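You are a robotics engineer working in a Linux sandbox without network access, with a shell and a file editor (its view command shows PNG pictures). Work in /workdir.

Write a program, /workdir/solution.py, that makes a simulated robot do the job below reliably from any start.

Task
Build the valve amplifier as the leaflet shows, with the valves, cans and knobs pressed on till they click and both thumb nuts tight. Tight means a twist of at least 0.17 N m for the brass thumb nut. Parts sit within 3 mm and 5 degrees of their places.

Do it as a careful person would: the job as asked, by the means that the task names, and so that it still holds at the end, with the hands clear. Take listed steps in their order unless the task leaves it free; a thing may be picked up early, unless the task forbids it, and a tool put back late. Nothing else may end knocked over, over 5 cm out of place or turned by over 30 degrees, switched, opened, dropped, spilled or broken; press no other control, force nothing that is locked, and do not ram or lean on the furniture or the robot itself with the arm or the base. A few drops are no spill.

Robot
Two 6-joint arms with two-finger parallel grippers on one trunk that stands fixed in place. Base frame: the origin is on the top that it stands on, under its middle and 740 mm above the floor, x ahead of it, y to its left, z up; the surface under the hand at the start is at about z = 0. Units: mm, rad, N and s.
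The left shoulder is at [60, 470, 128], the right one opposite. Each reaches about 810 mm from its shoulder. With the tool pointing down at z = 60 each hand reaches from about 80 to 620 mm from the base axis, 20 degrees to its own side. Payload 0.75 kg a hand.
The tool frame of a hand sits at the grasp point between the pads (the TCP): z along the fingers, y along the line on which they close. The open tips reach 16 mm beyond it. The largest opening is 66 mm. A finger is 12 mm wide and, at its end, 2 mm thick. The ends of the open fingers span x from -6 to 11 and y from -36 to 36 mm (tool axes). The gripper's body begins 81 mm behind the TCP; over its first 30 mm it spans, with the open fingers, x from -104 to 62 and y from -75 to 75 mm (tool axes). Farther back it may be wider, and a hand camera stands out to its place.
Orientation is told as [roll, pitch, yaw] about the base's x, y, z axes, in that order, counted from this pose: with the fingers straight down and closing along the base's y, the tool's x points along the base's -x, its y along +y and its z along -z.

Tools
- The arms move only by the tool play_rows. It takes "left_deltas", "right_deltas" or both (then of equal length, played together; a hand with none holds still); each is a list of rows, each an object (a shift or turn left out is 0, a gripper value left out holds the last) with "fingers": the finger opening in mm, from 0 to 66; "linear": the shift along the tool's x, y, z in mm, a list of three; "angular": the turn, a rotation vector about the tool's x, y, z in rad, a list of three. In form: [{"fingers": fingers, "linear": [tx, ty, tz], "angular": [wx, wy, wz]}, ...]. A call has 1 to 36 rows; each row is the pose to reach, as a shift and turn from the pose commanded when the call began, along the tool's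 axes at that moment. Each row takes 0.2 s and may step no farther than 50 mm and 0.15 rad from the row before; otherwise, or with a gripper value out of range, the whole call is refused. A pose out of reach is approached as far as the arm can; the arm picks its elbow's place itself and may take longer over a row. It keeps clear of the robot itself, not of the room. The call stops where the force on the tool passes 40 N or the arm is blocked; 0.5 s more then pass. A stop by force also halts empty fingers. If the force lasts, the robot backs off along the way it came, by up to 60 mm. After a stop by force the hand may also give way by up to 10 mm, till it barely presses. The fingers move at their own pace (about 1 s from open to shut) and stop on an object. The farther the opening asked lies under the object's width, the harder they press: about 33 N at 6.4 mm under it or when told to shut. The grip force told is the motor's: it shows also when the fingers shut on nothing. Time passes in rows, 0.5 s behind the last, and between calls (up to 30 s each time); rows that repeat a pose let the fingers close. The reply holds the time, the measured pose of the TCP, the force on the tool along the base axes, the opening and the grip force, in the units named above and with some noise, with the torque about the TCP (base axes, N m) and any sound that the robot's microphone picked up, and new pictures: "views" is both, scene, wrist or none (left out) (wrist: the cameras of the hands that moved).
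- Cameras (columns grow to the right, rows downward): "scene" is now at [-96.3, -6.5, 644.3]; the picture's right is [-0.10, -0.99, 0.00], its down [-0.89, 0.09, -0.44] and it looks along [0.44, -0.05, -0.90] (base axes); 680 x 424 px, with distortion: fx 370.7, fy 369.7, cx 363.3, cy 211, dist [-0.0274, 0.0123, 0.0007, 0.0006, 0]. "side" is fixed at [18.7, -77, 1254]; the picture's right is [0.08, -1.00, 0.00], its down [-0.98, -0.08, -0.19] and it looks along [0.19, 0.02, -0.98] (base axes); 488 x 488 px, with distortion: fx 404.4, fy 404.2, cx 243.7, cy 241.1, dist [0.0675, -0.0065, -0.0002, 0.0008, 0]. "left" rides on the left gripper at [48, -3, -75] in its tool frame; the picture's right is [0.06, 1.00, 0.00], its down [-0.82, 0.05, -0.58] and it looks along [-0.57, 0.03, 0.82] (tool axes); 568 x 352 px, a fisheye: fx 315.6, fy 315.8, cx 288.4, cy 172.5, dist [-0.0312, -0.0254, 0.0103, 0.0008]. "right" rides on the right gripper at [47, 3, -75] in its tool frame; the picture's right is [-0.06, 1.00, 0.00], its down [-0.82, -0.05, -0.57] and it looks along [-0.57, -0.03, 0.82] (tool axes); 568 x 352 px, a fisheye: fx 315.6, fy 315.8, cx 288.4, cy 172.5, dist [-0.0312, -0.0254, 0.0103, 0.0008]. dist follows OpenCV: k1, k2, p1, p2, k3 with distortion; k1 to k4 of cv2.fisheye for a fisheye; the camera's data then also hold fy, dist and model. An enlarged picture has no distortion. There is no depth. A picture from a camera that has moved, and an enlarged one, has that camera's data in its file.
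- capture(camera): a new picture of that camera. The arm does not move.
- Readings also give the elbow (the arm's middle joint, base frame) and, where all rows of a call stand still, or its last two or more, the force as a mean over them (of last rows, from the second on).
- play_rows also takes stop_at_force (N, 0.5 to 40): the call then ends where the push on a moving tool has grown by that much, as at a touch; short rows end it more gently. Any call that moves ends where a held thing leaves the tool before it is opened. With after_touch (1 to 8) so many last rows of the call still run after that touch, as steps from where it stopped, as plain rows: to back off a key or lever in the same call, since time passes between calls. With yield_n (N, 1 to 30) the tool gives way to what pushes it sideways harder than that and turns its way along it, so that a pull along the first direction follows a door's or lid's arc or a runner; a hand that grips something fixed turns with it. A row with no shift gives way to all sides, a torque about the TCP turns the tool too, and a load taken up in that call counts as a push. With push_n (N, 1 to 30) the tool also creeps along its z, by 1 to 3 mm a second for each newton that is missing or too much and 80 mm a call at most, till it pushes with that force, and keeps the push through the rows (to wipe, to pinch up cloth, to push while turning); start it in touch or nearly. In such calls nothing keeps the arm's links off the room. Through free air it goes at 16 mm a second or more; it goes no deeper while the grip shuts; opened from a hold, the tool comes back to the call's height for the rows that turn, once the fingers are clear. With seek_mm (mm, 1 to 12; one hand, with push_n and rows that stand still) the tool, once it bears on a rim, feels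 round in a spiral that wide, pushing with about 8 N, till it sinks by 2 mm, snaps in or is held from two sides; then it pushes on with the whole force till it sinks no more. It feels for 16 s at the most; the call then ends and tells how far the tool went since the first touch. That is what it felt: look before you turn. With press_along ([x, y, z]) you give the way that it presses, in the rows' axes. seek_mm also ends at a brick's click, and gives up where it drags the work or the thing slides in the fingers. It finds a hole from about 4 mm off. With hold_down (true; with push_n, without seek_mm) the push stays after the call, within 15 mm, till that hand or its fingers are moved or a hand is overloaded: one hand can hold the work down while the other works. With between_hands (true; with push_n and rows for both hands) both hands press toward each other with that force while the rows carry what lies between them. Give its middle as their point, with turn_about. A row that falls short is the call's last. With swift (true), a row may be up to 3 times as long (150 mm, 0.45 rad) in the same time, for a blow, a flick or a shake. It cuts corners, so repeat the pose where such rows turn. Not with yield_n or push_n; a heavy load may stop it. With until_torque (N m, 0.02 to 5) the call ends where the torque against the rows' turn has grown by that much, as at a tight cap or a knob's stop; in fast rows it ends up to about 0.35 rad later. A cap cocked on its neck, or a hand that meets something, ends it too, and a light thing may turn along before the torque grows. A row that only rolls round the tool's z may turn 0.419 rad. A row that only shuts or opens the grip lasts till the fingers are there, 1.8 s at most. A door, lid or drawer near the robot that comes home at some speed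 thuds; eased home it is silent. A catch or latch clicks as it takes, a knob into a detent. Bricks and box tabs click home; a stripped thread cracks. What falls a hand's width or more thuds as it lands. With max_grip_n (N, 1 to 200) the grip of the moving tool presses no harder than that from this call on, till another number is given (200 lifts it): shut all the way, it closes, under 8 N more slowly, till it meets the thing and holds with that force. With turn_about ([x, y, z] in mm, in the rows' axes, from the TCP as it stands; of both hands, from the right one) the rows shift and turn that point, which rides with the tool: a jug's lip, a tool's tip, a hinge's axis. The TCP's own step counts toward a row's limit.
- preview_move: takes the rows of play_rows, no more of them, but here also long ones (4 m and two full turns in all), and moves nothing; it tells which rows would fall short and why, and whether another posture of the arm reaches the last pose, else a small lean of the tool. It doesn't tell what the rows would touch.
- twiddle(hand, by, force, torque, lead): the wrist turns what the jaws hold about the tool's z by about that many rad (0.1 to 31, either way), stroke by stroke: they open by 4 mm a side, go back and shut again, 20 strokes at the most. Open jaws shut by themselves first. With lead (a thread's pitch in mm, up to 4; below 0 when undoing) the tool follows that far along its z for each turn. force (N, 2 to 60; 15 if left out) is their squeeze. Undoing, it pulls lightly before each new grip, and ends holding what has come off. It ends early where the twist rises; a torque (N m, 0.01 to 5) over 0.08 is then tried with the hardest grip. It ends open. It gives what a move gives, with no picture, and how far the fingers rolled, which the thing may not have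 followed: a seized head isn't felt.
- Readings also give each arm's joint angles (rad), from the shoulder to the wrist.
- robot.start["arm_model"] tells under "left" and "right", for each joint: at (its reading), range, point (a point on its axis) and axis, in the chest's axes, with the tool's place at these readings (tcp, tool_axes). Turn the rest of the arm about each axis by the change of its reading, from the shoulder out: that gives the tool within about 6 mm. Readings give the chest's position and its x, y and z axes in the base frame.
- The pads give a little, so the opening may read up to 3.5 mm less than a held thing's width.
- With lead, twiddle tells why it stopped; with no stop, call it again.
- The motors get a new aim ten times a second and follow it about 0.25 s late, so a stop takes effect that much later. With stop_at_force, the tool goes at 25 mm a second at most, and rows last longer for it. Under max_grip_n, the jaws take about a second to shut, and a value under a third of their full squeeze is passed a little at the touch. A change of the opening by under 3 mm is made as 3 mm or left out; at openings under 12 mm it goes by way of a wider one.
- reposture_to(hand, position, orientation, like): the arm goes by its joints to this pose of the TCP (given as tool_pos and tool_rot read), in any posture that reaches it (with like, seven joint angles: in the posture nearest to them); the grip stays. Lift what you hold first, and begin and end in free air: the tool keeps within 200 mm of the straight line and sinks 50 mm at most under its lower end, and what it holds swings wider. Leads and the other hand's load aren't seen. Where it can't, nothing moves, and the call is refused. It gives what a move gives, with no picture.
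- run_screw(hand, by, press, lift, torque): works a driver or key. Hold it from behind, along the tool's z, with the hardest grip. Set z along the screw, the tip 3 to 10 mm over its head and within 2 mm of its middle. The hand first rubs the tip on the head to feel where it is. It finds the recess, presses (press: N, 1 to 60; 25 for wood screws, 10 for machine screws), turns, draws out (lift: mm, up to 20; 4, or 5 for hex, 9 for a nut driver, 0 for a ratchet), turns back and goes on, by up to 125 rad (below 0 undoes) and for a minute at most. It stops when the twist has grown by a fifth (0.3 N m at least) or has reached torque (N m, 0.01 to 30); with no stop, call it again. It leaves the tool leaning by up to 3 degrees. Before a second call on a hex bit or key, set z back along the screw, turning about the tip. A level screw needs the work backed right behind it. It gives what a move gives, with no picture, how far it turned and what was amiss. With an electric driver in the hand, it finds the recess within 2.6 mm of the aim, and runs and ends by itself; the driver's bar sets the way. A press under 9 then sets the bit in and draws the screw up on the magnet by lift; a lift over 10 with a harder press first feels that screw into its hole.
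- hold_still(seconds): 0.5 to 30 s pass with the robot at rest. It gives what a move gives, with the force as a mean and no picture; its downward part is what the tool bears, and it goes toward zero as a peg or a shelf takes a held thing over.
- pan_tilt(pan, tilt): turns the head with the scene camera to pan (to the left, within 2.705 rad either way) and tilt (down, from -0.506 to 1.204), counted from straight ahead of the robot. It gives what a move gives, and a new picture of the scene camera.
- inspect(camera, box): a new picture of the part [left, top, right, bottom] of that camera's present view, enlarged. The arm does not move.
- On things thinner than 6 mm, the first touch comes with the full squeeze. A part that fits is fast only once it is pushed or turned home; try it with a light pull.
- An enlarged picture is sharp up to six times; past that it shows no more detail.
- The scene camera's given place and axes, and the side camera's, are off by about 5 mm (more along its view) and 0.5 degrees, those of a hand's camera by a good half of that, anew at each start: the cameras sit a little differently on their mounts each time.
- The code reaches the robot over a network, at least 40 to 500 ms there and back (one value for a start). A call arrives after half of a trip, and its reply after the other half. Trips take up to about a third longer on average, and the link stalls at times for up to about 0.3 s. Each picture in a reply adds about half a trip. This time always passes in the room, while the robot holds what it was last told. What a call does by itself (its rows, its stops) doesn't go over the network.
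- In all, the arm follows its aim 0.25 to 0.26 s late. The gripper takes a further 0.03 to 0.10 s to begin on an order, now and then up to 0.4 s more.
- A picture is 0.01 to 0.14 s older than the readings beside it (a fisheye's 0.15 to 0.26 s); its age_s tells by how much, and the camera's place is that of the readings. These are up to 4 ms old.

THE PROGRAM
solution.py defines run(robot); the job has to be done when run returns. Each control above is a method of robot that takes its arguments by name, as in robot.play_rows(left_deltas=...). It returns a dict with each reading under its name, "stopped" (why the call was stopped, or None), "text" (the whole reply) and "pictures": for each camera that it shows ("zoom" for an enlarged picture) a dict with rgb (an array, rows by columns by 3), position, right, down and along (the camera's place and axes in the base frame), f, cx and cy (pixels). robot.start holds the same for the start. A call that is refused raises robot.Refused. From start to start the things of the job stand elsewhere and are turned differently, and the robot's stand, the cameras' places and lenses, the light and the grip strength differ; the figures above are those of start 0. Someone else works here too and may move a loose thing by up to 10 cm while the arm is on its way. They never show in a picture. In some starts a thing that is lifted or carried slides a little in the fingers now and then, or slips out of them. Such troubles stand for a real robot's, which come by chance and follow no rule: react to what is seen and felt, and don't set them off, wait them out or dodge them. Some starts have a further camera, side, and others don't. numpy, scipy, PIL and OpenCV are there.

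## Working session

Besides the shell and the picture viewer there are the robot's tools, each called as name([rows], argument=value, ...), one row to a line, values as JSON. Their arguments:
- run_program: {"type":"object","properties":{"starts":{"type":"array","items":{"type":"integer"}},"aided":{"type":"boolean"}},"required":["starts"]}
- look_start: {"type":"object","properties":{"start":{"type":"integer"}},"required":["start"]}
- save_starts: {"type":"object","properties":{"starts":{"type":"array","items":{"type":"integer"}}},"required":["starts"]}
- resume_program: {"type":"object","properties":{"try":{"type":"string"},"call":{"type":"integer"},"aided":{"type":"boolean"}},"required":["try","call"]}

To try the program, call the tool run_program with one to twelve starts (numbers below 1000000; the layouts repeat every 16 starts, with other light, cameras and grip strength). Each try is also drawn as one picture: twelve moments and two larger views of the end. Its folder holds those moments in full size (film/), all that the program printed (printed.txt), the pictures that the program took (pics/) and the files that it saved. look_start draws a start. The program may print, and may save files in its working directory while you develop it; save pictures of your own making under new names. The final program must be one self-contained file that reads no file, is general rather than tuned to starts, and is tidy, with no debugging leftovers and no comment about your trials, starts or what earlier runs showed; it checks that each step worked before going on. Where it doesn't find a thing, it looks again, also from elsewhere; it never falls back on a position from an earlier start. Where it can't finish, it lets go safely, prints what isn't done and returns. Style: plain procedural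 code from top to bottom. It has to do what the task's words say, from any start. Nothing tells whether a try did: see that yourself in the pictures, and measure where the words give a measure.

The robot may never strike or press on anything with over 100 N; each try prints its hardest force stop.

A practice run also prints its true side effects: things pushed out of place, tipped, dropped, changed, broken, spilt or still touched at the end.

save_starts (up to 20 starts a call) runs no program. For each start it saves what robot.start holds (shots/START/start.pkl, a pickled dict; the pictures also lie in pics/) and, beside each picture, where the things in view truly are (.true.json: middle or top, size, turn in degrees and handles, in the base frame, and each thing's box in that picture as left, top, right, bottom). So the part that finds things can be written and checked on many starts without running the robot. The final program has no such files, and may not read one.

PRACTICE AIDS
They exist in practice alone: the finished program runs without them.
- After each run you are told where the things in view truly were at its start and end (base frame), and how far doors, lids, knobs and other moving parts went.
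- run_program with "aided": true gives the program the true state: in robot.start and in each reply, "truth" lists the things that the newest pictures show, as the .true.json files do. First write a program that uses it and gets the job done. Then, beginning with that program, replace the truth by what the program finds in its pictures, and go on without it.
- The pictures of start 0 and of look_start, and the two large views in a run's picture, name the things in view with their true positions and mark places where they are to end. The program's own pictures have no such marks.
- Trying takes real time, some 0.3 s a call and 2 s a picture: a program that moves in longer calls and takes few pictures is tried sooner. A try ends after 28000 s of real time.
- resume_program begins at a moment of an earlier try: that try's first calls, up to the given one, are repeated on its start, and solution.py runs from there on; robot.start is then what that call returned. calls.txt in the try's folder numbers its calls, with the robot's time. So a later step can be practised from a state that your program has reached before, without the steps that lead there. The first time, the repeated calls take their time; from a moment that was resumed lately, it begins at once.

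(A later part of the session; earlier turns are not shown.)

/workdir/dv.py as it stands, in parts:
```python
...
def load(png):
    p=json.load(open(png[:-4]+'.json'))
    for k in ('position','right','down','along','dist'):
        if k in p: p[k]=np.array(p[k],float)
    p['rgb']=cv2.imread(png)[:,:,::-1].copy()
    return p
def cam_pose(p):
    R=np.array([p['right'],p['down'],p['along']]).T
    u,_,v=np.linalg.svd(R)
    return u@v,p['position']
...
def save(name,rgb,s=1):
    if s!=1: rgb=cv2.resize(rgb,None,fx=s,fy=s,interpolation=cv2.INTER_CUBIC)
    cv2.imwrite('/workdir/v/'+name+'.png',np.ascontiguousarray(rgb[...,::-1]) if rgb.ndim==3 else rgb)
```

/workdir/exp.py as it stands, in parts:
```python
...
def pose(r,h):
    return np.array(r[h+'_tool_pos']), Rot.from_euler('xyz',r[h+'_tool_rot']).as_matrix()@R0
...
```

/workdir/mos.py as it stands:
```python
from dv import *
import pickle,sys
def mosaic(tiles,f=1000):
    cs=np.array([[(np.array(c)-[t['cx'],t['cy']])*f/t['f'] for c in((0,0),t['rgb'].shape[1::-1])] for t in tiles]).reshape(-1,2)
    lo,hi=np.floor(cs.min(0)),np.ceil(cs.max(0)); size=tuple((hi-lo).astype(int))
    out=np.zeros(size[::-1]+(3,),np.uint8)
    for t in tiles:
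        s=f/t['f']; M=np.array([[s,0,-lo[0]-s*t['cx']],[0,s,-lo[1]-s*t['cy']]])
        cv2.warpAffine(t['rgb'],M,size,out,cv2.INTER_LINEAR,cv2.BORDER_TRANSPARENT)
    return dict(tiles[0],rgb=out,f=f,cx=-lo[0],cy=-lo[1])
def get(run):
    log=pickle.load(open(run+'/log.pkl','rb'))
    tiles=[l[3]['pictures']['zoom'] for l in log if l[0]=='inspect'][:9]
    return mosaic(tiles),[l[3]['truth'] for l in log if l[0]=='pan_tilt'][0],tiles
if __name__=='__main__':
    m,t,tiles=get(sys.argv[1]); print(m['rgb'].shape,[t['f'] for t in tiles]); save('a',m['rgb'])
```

View /workdir/v/a.png

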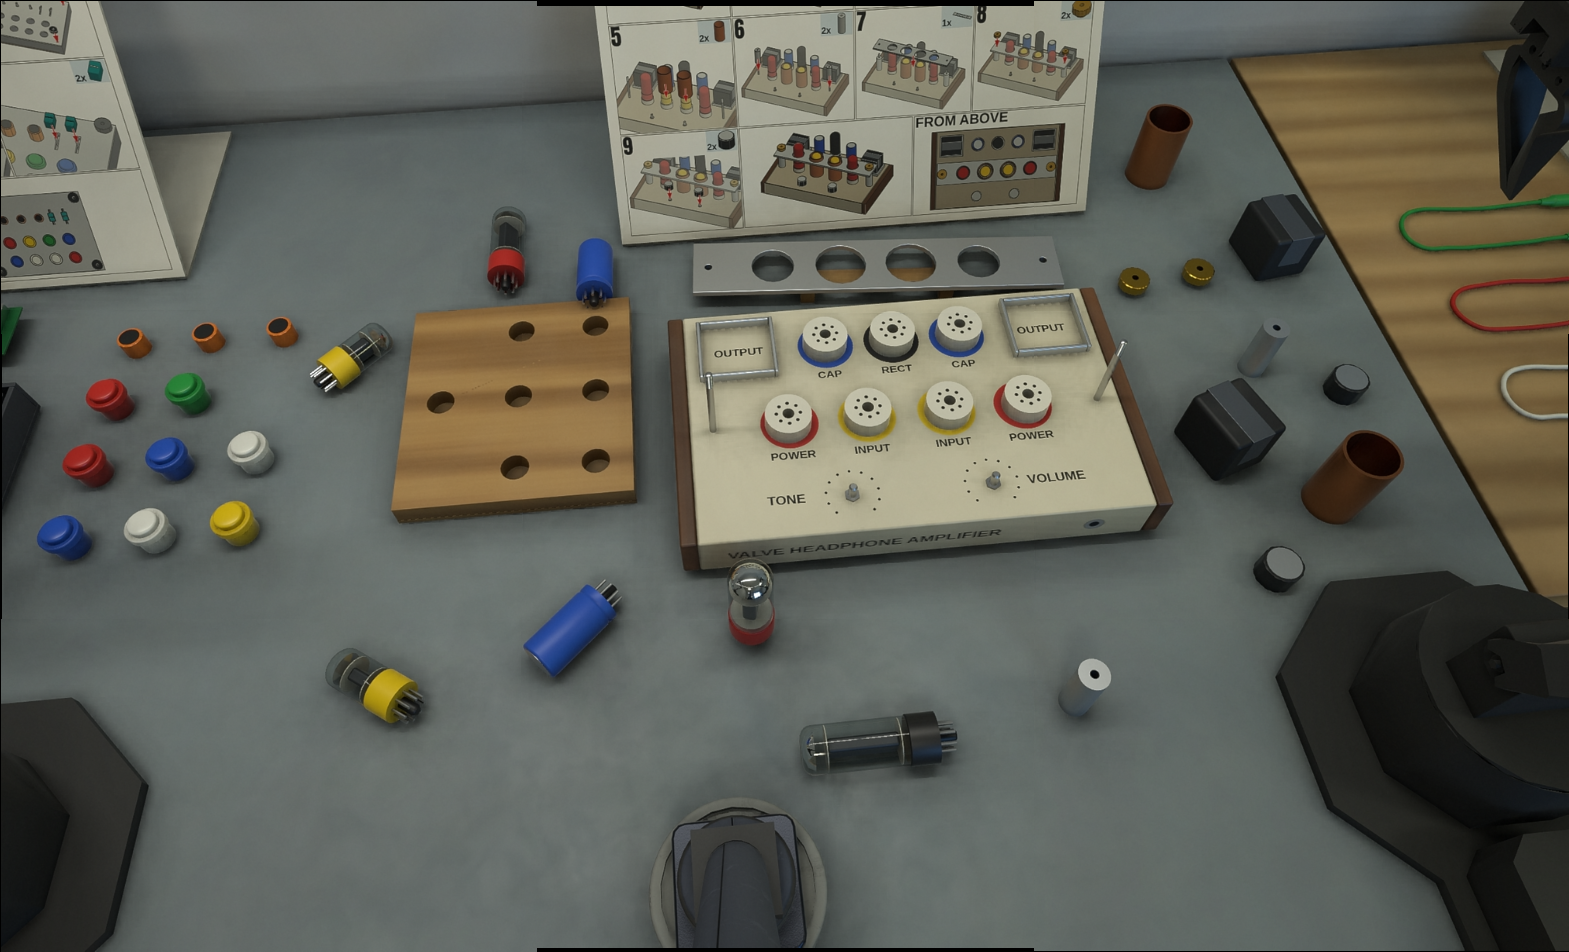

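run_program(starts=[24,25,26,27,28,29,30,31], aided=true)

```text
start 24: the program ran to its end; ended at 10 s after 14 calls; force stops 0; side effects: none; picture: runs/008_start24/film.png
truly, at the start (base frame, mm): amplifier chassis middle [315.0, -100.0, 57.0], turned -90.0 degrees; valve guard middle [483.0, -70.0, 19.0], turned -90.0 degrees; output transformer middle [473.0, -508.0, 25.0], turned 106.0 degrees; valve shield middle [574.0, -379.0, 33.0], turned -49.0 degrees; guard spacer middle [491.0, -342.0, 26.0], turned -134.0 degrees; output transformer middle [472.0, -418.0, 25.0], turned -68.0 degrees; valve shield middle [307.0, -434.0, 33.0], turned 23.0 degrees; guard spacer middle [217.0, -399.0, 26.0], turned -99.0 degrees; rectifier valve middle [228.0, 326.0, 16.0], turned -177.0 degrees; capacitor can middle [558.0, 180.0, 15.0], turned -112.0 degrees; capacitor can middle [116.0, 52.0, 15.0], turned 64.0 degrees; input valve middle [192.0, 230.0, 15.0], turned -138.0 degrees; input valve middle [420.0, 350.0, 15.0], turned 101.0 degrees; power valve middle [231.0, 129.0, 15.0], turned -43.0 degrees; power valve middle [302.0, 186.0, 52.0], turned 132.0 degrees; brass thumb nut middle [367.0, -436.0, 7.0], turned 115.0 degrees
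truly, at the end (base frame, mm): amplifier chassis middle [315.0, -100.0, 57.0], turned -90.0 degrees; valve guard middle [483.0, -70.0, 19.0], turned -90.0 degrees; output transformer middle [473.0, -508.0, 25.0], turned 106.0 degrees; valve shield middle [574.0, -379.0, 33.0], turned -49.0 degrees; guard spacer middle [491.0, -342.0, 26.0], turned -134.0 degrees; output transformer middle [472.0, -418.0, 25.0], turned -68.0 degrees; valve shield middle [307.0, -434.0, 33.0], turned 23.0 degrees; guard spacer middle [217.0, -399.0, 26.0], turned -99.0 degrees; rectifier valve middle [228.0, 326.0, 16.0], turned -177.0 degrees; capacitor can middle [558.0, 180.0, 15.0], turned -112.0 degrees; capacitor can middle [116.0, 52.0, 15.0], turned 64.0 degrees; input valve middle [192.0, 230.0, 15.0], turned -138.0 degrees; input valve middle [420.0, 350.0, 15.0], turned 101.0 degrees; power valve middle [231.0, 129.0, 15.0], turned -43.0 degrees; power valve middle [302.0, 186.0, 52.0], turned 132.0 degrees; brass thumb nut middle [367.0, -436.0, 7.0], turned 115.0 degrees

start 25: the program ran to its end; ended at 8 s after 14 calls; force stops 0; side effects: none; picture: runs/008_start25/film.png
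truly, at the start (base frame, mm): amplifier chassis middle [295.0, -129.0, 57.0], turned 89.0 degrees; valve guard middle [473.0, -103.0, 19.0], turned -88.0 degrees; output transformer middle [654.0, -369.0, 25.0], turned 121.0 degrees; valve shield middle [490.0, -390.0, 33.0], turned -100.0 degrees; guard spacer middle [338.0, -422.0, 26.0], turned 149.0 degrees; output transformer middle [271.0, -398.0, 25.0], turned 41.0 degrees; valve shield middle [190.0, -457.0, 33.0], turned 109.0 degrees; guard spacer middle [418.0, -444.0, 26.0], turned -91.0 degrees; rectifier valve middle [484.0, 115.0, 16.0], turned -92.0 degrees; capacitor can middle [504.0, 307.0, 15.0], turned 15.0 degrees; capacitor can middle [509.0, 235.0, 15.0], turned 78.0 degrees; input valve middle [527.0, 172.0, 15.0], turned -174.0 degrees; input valve middle [246.0, 142.0, 15.0], turned -148.0 degrees; power valve middle [138.0, 13.0, 15.0], turned -112.0 degrees; power valve middle [170.0, 259.0, 15.0], turned -159.0 degrees; brass thumb nut middle [145.0, -334.0, 7.0], turned 113.0 degrees
truly, at the end (base frame, mm): amplifier chassis middle [295.0, -129.0, 57.0], turned 89.0 degrees; valve guard middle [473.0, -103.0, 19.0], turned -88.0 degrees; output transformer middle [654.0, -369.0, 25.0], turned 121.0 degrees; valve shield middle [490.0, -390.0, 33.0], turned -100.0 degrees; guard spacer middle [338.0, -422.0, 26.0], turned 149.0 degrees; output transformer middle [271.0, -398.0, 25.0], turned 41.0 degrees; valve shield middle [190.0, -457.0, 33.0], turned 109.0 degrees; guard spacer middle [418.0, -444.0, 26.0], turned -91.0 degrees; rectifier valve middle [484.0, 115.0, 16.0], turned -92.0 degrees; capacitor can middle [504.0, 307.0, 15.0], turned 15.0 degrees; capacitor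 can middle [509.0, 235.0, 15.0], turned 78.0 degrees; input valve middle [527.0, 172.0, 15.0], turned -174.0 degrees; input valve middle [246.0, 142.0, 15.0], turned -148.0 degrees; power valve middle [138.0, 13.0, 15.0], turned -112.0 degrees; power valve middle [170.0, 259.0, 15.0], turned -159.0 degrees; brass thumb nut middle [145.0, -334.0, 7.0], turned 113.0 degrees

start 26: the program ran to its end; ended at 10 s after 14 calls; force stops 0; side effects: none; picture: runs/008_start26/film.png
truly, at the start (base frame, mm): amplifier chassis middle [313.0, -98.0, 57.0], turned -86.0 degrees; valve guard middle [479.0, -99.0, 19.0], turned -89.0 degrees; output transformer middle [437.0, -341.0, 25.0], turned -37.0 degrees; valve shield middle [262.0, -471.0, 33.0], turned -174.0 degrees; guard spacer middle [192.0, -429.0, 26.0], turned -23.0 degrees; output transformer middle [301.0, -380.0, 25.0], turned 147.0 degrees; valve shield middle [587.0, -457.0, 33.0], turned -104.0 degrees; guard spacer middle [165.0, -347.0, 26.0], turned -48.0 degrees; rectifier valve middle [401.0, 332.0, 16.0], turned 44.0 degrees; capacitor can middle [232.0, 292.0, 15.0], turned 53.0 degrees; capacitor can middle [496.0, 277.0, 15.0], turned -89.0 degrees; input valve middle [593.0, 235.0, 15.0], turned 164.0 degrees; input valve middle [439.0, 195.0, 42.0], turned 78.0 degrees; power valve middle [497.0, 136.0, 15.0], turned 118.0 degrees; power valve middle [210.0, 163.0, 15.0], turned -119.0 degrees; brass thumb nut middle [96.0, -311.0, 7.0], turned 158.0 degrees
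truly, at the end (base frame, mm): amplifier chassis middle [313.0, -98.0, 57.0], turned -86.0 degrees; valve guard middle [479.0, -99.0, 19.0], turned -89.0 degrees; output transformer middle [437.0, -341.0, 25.0], turned -37.0 degrees; valve shield middle [262.0, -471.0, 33.0], turned -174.0 degrees; guard spacer middle [192.0, -429.0, 26.0], turned -23.0 degrees; output transformer middle [301.0, -380.0, 25.0], turned 147.0 degrees; valve shield middle [587.0, -457.0, 33.0], turned -104.0 degrees; guard spacer middle [165.0, -347.0, 26.0], turned -48.0 degrees; rectifier valve middle [401.0, 332.0, 16.0], turned 44.0 degrees; capacitor can middle [232.0, 292.0, 15.0], turned 53.0 degrees; capacitor can middle [496.0, 277.0, 15.0], turned -89.0 degrees; input valve middle [593.0, 235.0, 15.0], turned 164.0 degrees; input valve middle [439.0, 195.0, 42.0], turned 78.0 degrees; power valve middle [497.0, 136.0, 15.0], turned 118.0 degrees; power valve middle [210.0, 163.0, 15.0], turned -119.0 degrees; brass thumb nut middle [96.0, -311.0, 7.0], turned 158.0 degrees

start 27: the program ran to its end; ended at 10 s after 14 calls; force stops 0; side effects: none; picture: runs/008_start27/film.png
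truly, at the start (base frame, mm): amplifier chassis middle [320.0, -95.0, 57.0], turned -86.0 degrees; valve guard middle [480.0, -115.0, 19.0], turned -90.0 degrees; output transformer middle [334.0, -375.0, 25.0], turned 72.0 degrees; valve shield middle [239.0, -358.0, 33.0], turned 61.0 degrees; guard spacer middle [143.0, -122.0, 26.0], turned 158.0 degrees; output transformer middle [504.0, -473.0, 25.0], turned -176.0 degrees; valve shield middle [534.0, -362.0, 33.0], turned -130.0 degrees; guard spacer middle [68.0, -297.0, 26.0], turned 24.0 degrees; rectifier valve middle [437.0, 307.0, 16.0], turned -111.0 degrees; capacitor can middle [503.0, 105.0, 15.0], turned -54.0 degrees; capacitor can middle [365.0, 131.0, 43.0], turned -71.0 degrees; input valve middle [181.0, 263.0, 14.0], turned -142.0 degrees; input valve middle [523.0, 203.0, 15.0], turned 126.0 degrees; power valve middle [523.0, 259.0, 15.0], turned -176.0 degrees; power valve middle [193.0, 191.0, 15.0], turned -25.0 degrees; brass thumb nut middle [363.0, -528.0, 7.0], turned 117.0 degrees
truly, at the end (base frame, mm): amplifier chassis middle [320.0, -95.0, 57.0], turned -86.0 degrees; valve guard middle [480.0, -115.0, 19.0], turned -90.0 degrees; output transformer middle [334.0, -375.0, 25.0], turned 72.0 degrees; valve shield middle [239.0, -358.0, 33.0], turned 61.0 degrees; guard spacer middle [143.0, -122.0, 26.0], turned 158.0 degrees; output transformer middle [504.0, -473.0, 25.0], turned -176.0 degrees; valve shield middle [534.0, -362.0, 33.0], turned -130.0 degrees; guard spacer middle [68.0, -297.0, 26.0], turned 24.0 degrees; rectifier valve middle [437.0, 307.0, 16.0], turned -111.0 degrees; capacitor can middle [503.0, 105.0, 15.0], turned -54.0 degrees; capacitor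 can middle [365.0, 131.0, 43.0], turned -71.0 degrees; input valve middle [181.0, 263.0, 14.0], turned -142.0 degrees; input valve middle [523.0, 203.0, 15.0], turned 126.0 degrees; power valve middle [523.0, 259.0, 15.0], turned -176.0 degrees; power valve middle [193.0, 191.0, 15.0], turned -25.0 degrees; brass thumb nut middle [363.0, -528.0, 7.0], turned 117.0 degrees

start 28: the program ran to its end; ended at 8 s after 14 calls; force stops 0; side effects: none; picture: runs/008_start28/film.png
truly, at the start (base frame, mm): amplifier chassis middle [315.0, -100.0, 57.0], turned -90.0 degrees; valve guard middle [483.0, -131.0, 19.0], turned -93.0 degrees; output transformer middle [473.0, -415.0, 25.0], turned -20.0 degrees; valve shield middle [396.0, -384.0, 33.0], turned -87.0 degrees; guard spacer middle [499.0, -349.0, 26.0], turned 119.0 degrees; output transformer middle [445.0, -507.0, 25.0], turned -79.0 degrees; valve shield middle [305.0, -455.0, 33.0], turned 83.0 degrees; guard spacer middle [157.0, -300.0, 26.0], turned -27.0 degrees; rectifier valve middle [495.0, 270.0, 16.0], turned 139.0 degrees; capacitor can middle [230.0, 131.0, 15.0], turned 179.0 degrees; capacitor can middle [121.0, -16.0, 15.0], turned -97.0 degrees; input valve middle [148.0, 194.0, 15.0], turned 135.0 degrees; input valve middle [290.0, 340.0, 15.0], turned -87.0 degrees; power valve middle [533.0, 152.0, 15.0], turned -4.0 degrees; power valve middle [420.0, 312.0, 15.0], turned 180.0 degrees; brass thumb nut middle [343.0, -376.0, 7.0], turned -174.0 degrees
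truly, at the end (base frame, mm): amplifier chassis middle [315.0, -100.0, 57.0], turned -90.0 degrees; valve guard middle [483.0, -131.0, 19.0], turned -93.0 degrees; output transformer middle [473.0, -415.0, 25.0], turned -20.0 degrees; valve shield middle [396.0, -384.0, 33.0], turned -87.0 degrees; guard spacer middle [499.0, -349.0, 26.0], turned 119.0 degrees; output transformer middle [445.0, -507.0, 25.0], turned -79.0 degrees; valve shield middle [305.0, -455.0, 33.0], turned 83.0 degrees; guard spacer middle [157.0, -300.0, 26.0], turned -27.0 degrees; rectifier valve middle [495.0, 270.0, 16.0], turned 139.0 degrees; capacitor can middle [230.0, 131.0, 15.0], turned 179.0 degrees; capacitor can middle [121.0, -16.0, 15.0], turned -97.0 degrees; input valve middle [148.0, 194.0, 15.0], turned 135.0 degrees; input valve middle [290.0, 340.0, 15.0], turned -87.0 degrees; power valve middle [533.0, 152.0, 15.0], turned -4.0 degrees; power valve middle [420.0, 312.0, 15.0], turned 180.0 degrees; brass thumb nut middle [343.0, -376.0, 7.0], turned -174.0 degrees

start 29: the program ran to its end; ended at 7 s after 14 calls; force stops 0; side effects: none; picture: runs/008_start29/film.png
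truly, at the start (base frame, mm): amplifier chassis middle [247.0, -119.0, 57.0], turned -88.0 degrees; valve guard middle [398.0, -104.0, 19.0], turned -89.0 degrees; output transformer middle [539.0, -362.0, 25.0], turned -171.0 degrees; valve shield middle [322.0, -391.0, 33.0], turned 177.0 degrees; guard spacer middle [199.0, -442.0, 26.0], turned 86.0 degrees; output transformer middle [397.0, -411.0, 25.0], turned -89.0 degrees; valve shield middle [357.0, -491.0, 33.0], turned -130.0 degrees; guard spacer middle [381.0, -306.0, 26.0], turned 174.0 degrees; rectifier valve middle [69.0, 102.0, 16.0], turned 89.0 degrees; capacitor can middle [229.0, 335.0, 15.0], turned 108.0 degrees; capacitor can middle [440.0, 100.0, 15.0], turned 101.0 degrees; input valve middle [489.0, 172.0, 15.0], turned 177.0 degrees; input valve middle [510.0, 253.0, 15.0], turned -141.0 degrees; power valve middle [329.0, 320.0, 15.0], turned 176.0 degrees; power valve middle [120.0, 264.0, 15.0], turned 123.0 degrees; brass thumb nut middle [207.0, -387.0, 7.0], turned -7.0 degrees
truly, at the end (base frame, mm): amplifier chassis middle [247.0, -119.0, 57.0], turned -88.0 degrees; valve guard middle [398.0, -104.0, 19.0], turned -89.0 degrees; output transformer middle [539.0, -362.0, 25.0], turned -171.0 degrees; valve shield middle [322.0, -391.0, 33.0], turned 177.0 degrees; guard spacer middle [199.0, -442.0, 26.0], turned 86.0 degrees; output transformer middle [397.0, -411.0, 25.0], turned -89.0 degrees; valve shield middle [357.0, -491.0, 33.0], turned -130.0 degrees; guard spacer middle [381.0, -306.0, 26.0], turned 174.0 degrees; rectifier valve middle [69.0, 102.0, 16.0], turned 89.0 degrees; capacitor can middle [229.0, 335.0, 15.0], turned 108.0 degrees; capacitor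 can middle [440.0, 100.0, 15.0], turned 101.0 degrees; input valve middle [489.0, 172.0, 15.0], turned 177.0 degrees; input valve middle [510.0, 253.0, 15.0], turned -141.0 degrees; power valve middle [329.0, 320.0, 15.0], turned 176.0 degrees; power valve middle [120.0, 264.0, 15.0], turned 123.0 degrees; brass thumb nut middle [207.0, -387.0, 7.0], turned -7.0 degrees

start 30: the program ran to its end; ended at 9 s after 14 calls; force stops 0; side effects: none; picture: runs/008_start30/film.png
truly, at the start (base frame, mm): amplifier chassis middle [315.0, -100.0, 57.0], turned -90.0 degrees; valve guard middle [478.0, -100.0, 19.0], turned -90.0 degrees; output transformer middle [316.0, -435.0, 25.0], turned 177.0 degrees; valve shield middle [583.0, -430.0, 33.0], turned -175.0 degrees; guard spacer middle [204.0, -409.0, 26.0], turned -56.0 degrees; output transformer middle [139.0, -276.0, 25.0], turned -167.0 degrees; valve shield middle [444.0, -317.0, 33.0], turned -85.0 degrees; guard spacer middle [338.0, -325.0, 26.0], turned 10.0 degrees; rectifier valve middle [515.0, 103.0, 32.0], turned -110.0 degrees; capacitor can middle [374.0, 198.0, 43.0], turned -132.0 degrees; capacitor can middle [508.0, 204.0, 15.0], turned -123.0 degrees; input valve middle [614.0, 191.0, 15.0], turned -14.0 degrees; input valve middle [500.0, 336.0, 14.0], turned 68.0 degrees; power valve middle [200.0, 159.0, 15.0], turned 32.0 degrees; power valve middle [226.0, 330.0, 15.0], turned -74.0 degrees; brass thumb nut middle [390.0, -384.0, 7.0], turned -73.0 degrees
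truly, at the end (base frame, mm): amplifier chassis middle [315.0, -100.0, 57.0], turned -90.0 degrees; valve guard middle [478.0, -100.0, 19.0], turned -90.0 degrees; output transformer middle [316.0, -435.0, 25.0], turned 177.0 degrees; valve shield middle [583.0, -430.0, 33.0], turned -175.0 degrees; guard spacer middle [204.0, -409.0, 26.0], turned -56.0 degrees; output transformer middle [139.0, -276.0, 25.0], turned -167.0 degrees; valve shield middle [444.0, -317.0, 33.0], turned -85.0 degrees; guard spacer middle [338.0, -325.0, 26.0], turned 10.0 degrees; rectifier valve middle [515.0, 103.0, 32.0], turned -110.0 degrees; capacitor can middle [374.0, 198.0, 43.0], turned -132.0 degrees; capacitor can middle [508.0, 204.0, 15.0], turned -123.0 degrees; input valve middle [614.0, 191.0, 15.0], turned -14.0 degrees; input valve middle [500.0, 336.0, 14.0], turned 68.0 degrees; power valve middle [200.0, 159.0, 15.0], turned 32.0 degrees; power valve middle [226.0, 330.0, 15.0], turned -74.0 degrees; brass thumb nut middle [390.0, -384.0, 7.0], turned -73.0 degrees

start 31: the program ran to its end; ended at 9 s after 14 calls; force stops 0; side effects: none; picture: runs/008_start31/film.png
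truly, at the start (base frame, mm): amplifier chassis middle [315.0, -100.0, 57.0], turned -90.0 degrees; valve guard middle [481.0, -113.0, 19.0], turned -89.0 degrees; output transformer middle [601.0, -417.0, 25.0], turned -104.0 degrees; valve shield middle [391.0, -322.0, 33.0], turned 70.0 degrees; guard spacer middle [306.0, -477.0, 26.0], turned -130.0 degrees; output transformer middle [488.0, -362.0, 25.0], turned -129.0 degrees; valve shield middle [529.0, -483.0, 33.0], turned 6.0 degrees; guard spacer middle [174.0, -116.0, 26.0], turned -15.0 degrees; rectifier valve middle [350.0, 326.0, 16.0], turned -52.0 degrees; capacitor can middle [207.0, 251.0, 15.0], turned -87.0 degrees; capacitor can middle [535.0, 160.0, 15.0], turned -94.0 degrees; input valve middle [110.0, 45.0, 15.0], turned -156.0 degrees; input valve middle [456.0, 82.0, 14.0], turned -63.0 degrees; power valve middle [501.0, 245.0, 19.0], turned -18.0 degrees; power valve middle [539.0, 306.0, 15.0], turned 137.0 degrees; brass thumb nut middle [398.0, -481.0, 7.0], turned 105.0 degrees
truly, at the end (base frame, mm): amplifier chassis middle [315.0, -100.0, 57.0], turned -90.0 degrees; valve guard middle [481.0, -113.0, 19.0], turned -89.0 degrees; output transformer middle [601.0, -417.0, 25.0], turned -104.0 degrees; valve shield middle [391.0, -322.0, 33.0], turned 70.0 degrees; guard spacer middle [306.0, -477.0, 26.0], turned -130.0 degrees; output transformer middle [488.0, -362.0, 25.0], turned -129.0 degrees; valve shield middle [529.0, -483.0, 33.0], turned 6.0 degrees; guard spacer middle [174.0, -116.0, 26.0], turned -15.0 degrees; rectifier valve middle [350.0, 326.0, 16.0], turned -52.0 degrees; capacitor can middle [207.0, 251.0, 15.0], turned -87.0 degrees; capacitor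 can middle [535.0, 160.0, 15.0], turned -94.0 degrees; input valve middle [110.0, 45.0, 15.0], turned -156.0 degrees; input valve middle [456.0, 82.0, 14.0], turned -63.0 degrees; power valve middle [501.0, 245.0, 19.0], turned -18.0 degrees; power valve middle [539.0, 306.0, 15.0], turned 137.0 degrees; brass thumb nut middle [398.0, -481.0, 7.0], turned 105.0 degrees
```

```bash
cd /workdir && mkdir -p data && cat > mk.py <<'E'
from mos import *
import glob
M={}
for r in sorted(glob.glob('runs/00[78]_start*')):
    s=int(r.split('start')[1]); m,t,tiles=get(r); M[s%16]=m['rgb']
for k in (0,1):
    ims=[]
    for i in range(8*k,8*k+8):
        im=cv2.resize(M[i],(900,546),interpolation=cv2.INTER_AREA)[20:500,60:860].copy(); cv2.putText(im,str(i),(5,25),0,1,(255,255,0),2); ims.append(im)
    save(f'm{k}',np.vstack([np.hstack(ims[i:i+2]) for i in range(0,8,2)]))
E
python3 mk.py
```

```text
(no output)
```

View /workdir/v/m0.png

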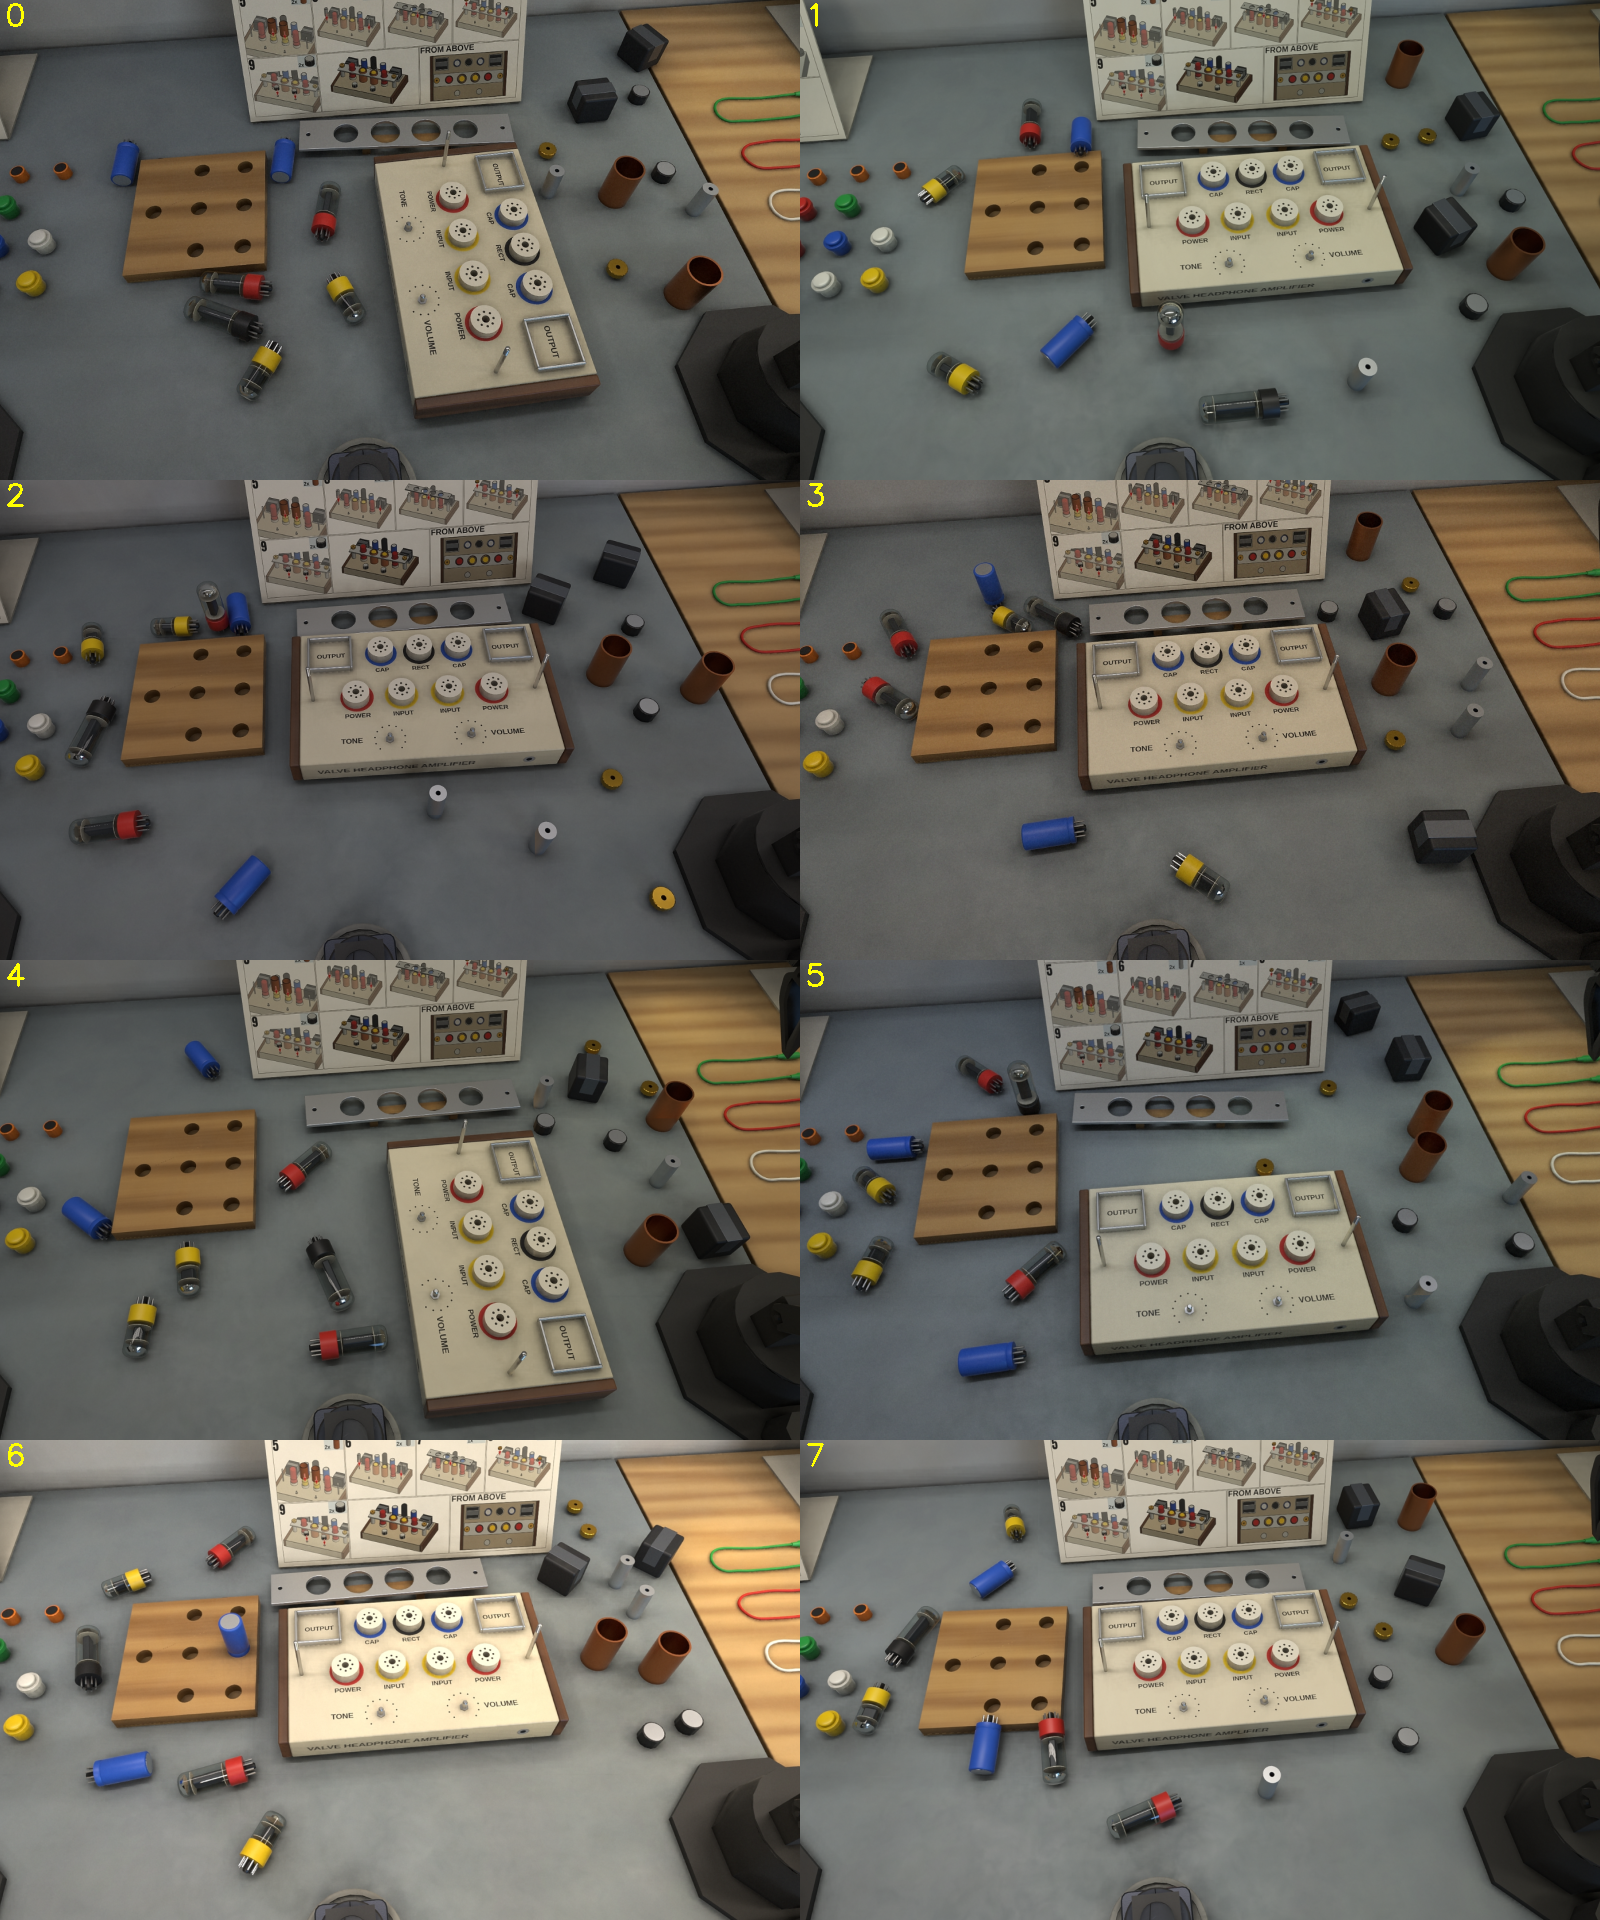

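View /workdir/v/m1.png

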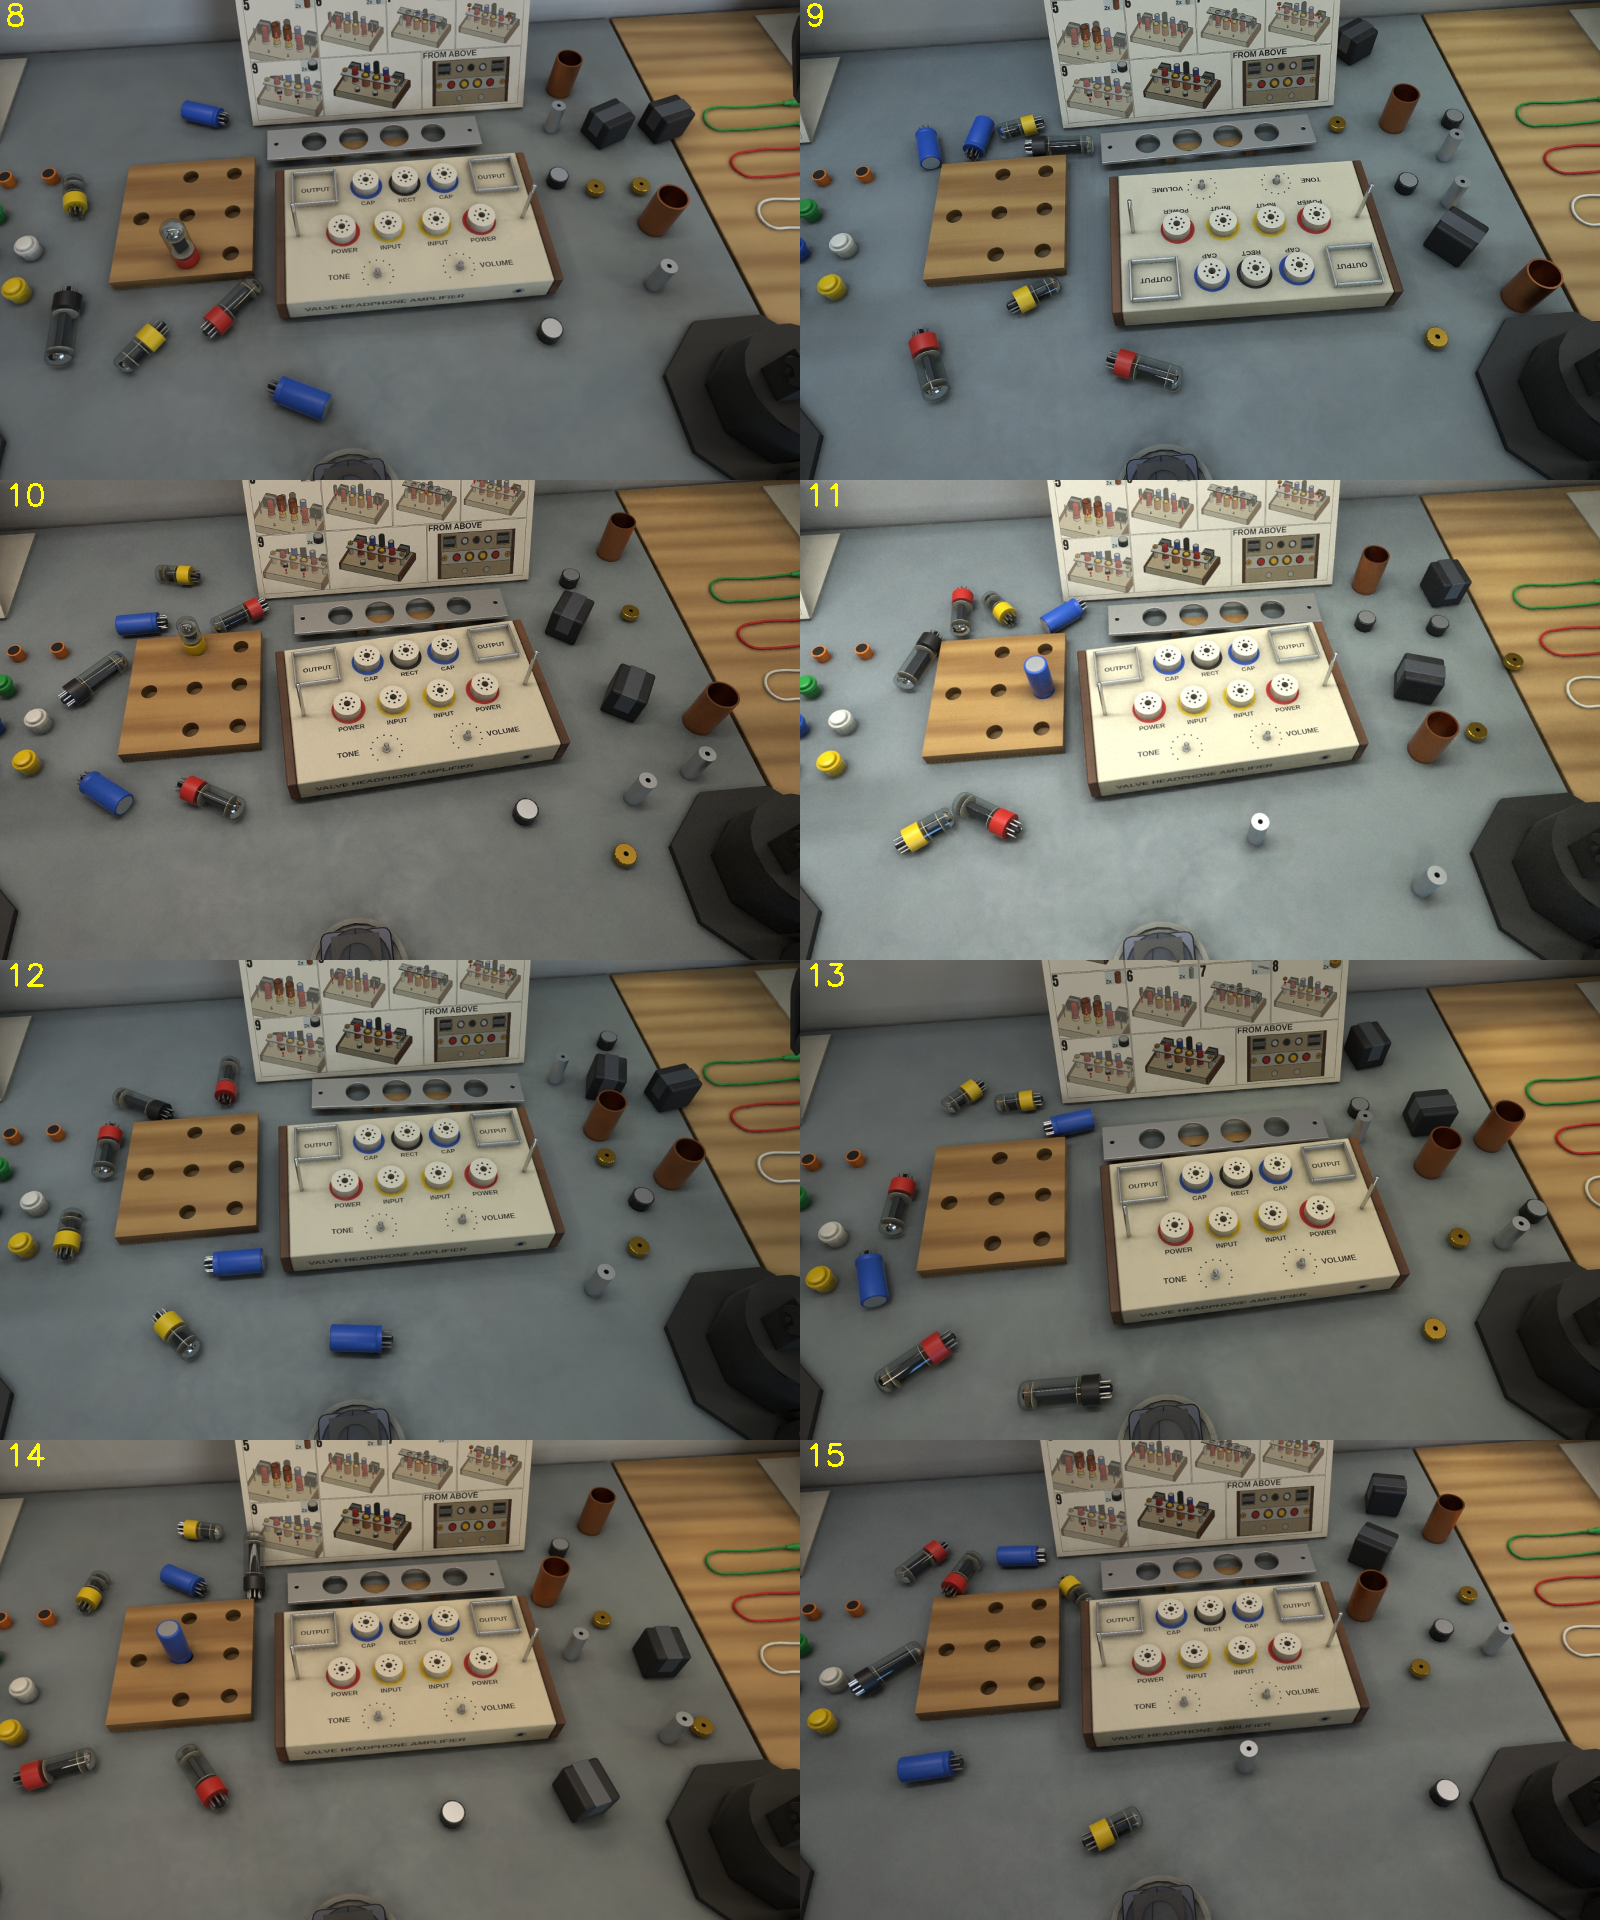

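```bash
cd /workdir && cat > kin.py <<'E'
import numpy as np
from scipy.spatial.transform import Rotation as Rot
SIDE={'left':1,'right':-1}
UPPER,CRANK,FORE,HAND=305.94,0.1974,300.,199.8
def turn(axis,a):
    a=np.asarray(a,float); i,j=(axis+1)%3,(axis+2)%3
    R=np.zeros(a.shape+(3,3)); R[...,axis,axis]=1
    R[...,i,i]=R[...,j,j]=np.cos(a); R[...,j,i]=np.sin(a); R[...,i,j]=-np.sin(a); return R
def fk(h,q):
    Z=turn(2,q[...,0]); F=Z@turn(1,q[...,1]+q[...,2])
    e=[60,470*SIDE[h],128]+UPPER*(Z@turn(1,q[...,1]+CRANK))[...,2]; w=e+FORE*F[...,2]
    R=F@turn(2,q[...,3])@turn(1,q[...,4])@turn(2,q[...,5])
    return w+HAND*R[...,2],R
def rj(r,h):
    s=-SIDE[h]; return np.delete(r[h+'_joint angles'],2)*[s,1,1,s,1,s]
def polish(h,p,R,q):
    for i in range(6):
        c,Q=fk(h,q+np.r_[np.zeros((1,6)),np.eye(6)*1e-5]); e=np.c_[p-c,300*Rot.from_matrix(R@Q.transpose(0,2,1)).as_rotvec()]
        J=(e[0]-e[1:]).T/1e-5; q=q+np.linalg.solve(J.T@J+np.eye(6),J.T@e[0])
    return q
E
cat > t1.py <<'E'
from kin import *; from dv import *; from exp import pose; import pickle
for run in ('006_start1','006_start6'):
  log=pickle.load(open(f'runs/{run}/log.pkl','rb'))
  for h in ('right',):
    last=None; D=[];M=[]
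    for i,(n,k,c,r) in enumerate(log):
        if n=='inspect' and k['camera']==h and log[i-1][0]!='inspect':
            r0=log[i-1][3]; q=rj(r0,h); p,R=pose(r0,h); a,A=fk(h,q); D.append(np.r_[a-p,np.degrees(Rot.from_matrix(A@R.T).as_rotvec())])
            Rc,tc=cam_pose(r['pictures']['zoom']); M.append(R.T@(tc-p))
            qm=polish(h,p,R,q); qc=polish(h,*c[h],q)
            if last is not None and len(D)<15: print(log[i-1][0][:5],qm,np.sign(qm-last).astype(int),((qm-qc)*1000).round(0),r0[h+'_contact_force'])
            last=qm
    print(np.mean(D,0),np.std(D,0),np.mean(M,0),np.std(M,0))
E
python3 t1.py; sed -n 1,12p runs/006_start1/calls.txt | cut -c1-200
```

```text
1 1.2 s reposture_to
2 2.5 s reposture_to
3 5.2 s reposture_to
4 6.5 s hold_still
5 6.7 s capture
6 7.1 s inspect
7 9.4 s reposture_to
8 10.7 s hold_still
9 10.9 s capture
10 11.3 s inspect
11 13.2 s reposture_to
12 14.5 s hold_stillTraceback (most recent call last):
  File "/workdir/t1.py", line 8, in <module>
    r0=log[i-1][3]; q=rj(r0,h); p,R=pose(r0,h); a,A=fk(h,q); D.append(np.r_[a-p,np.degrees(Rot.from_matrix(A@R.T).as_rotvec())])
                      ~~^^^^^^
  File "/workdir/kin.py", line 15, in rj
    s=-SIDE[h]; return np.delete(r[h+'_joint angles'],2)*[s,1,1,s,1,s]
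                                 ~^^^^^^^^^^^^^^^^^^^
KeyError: 'right_joint angles'
```

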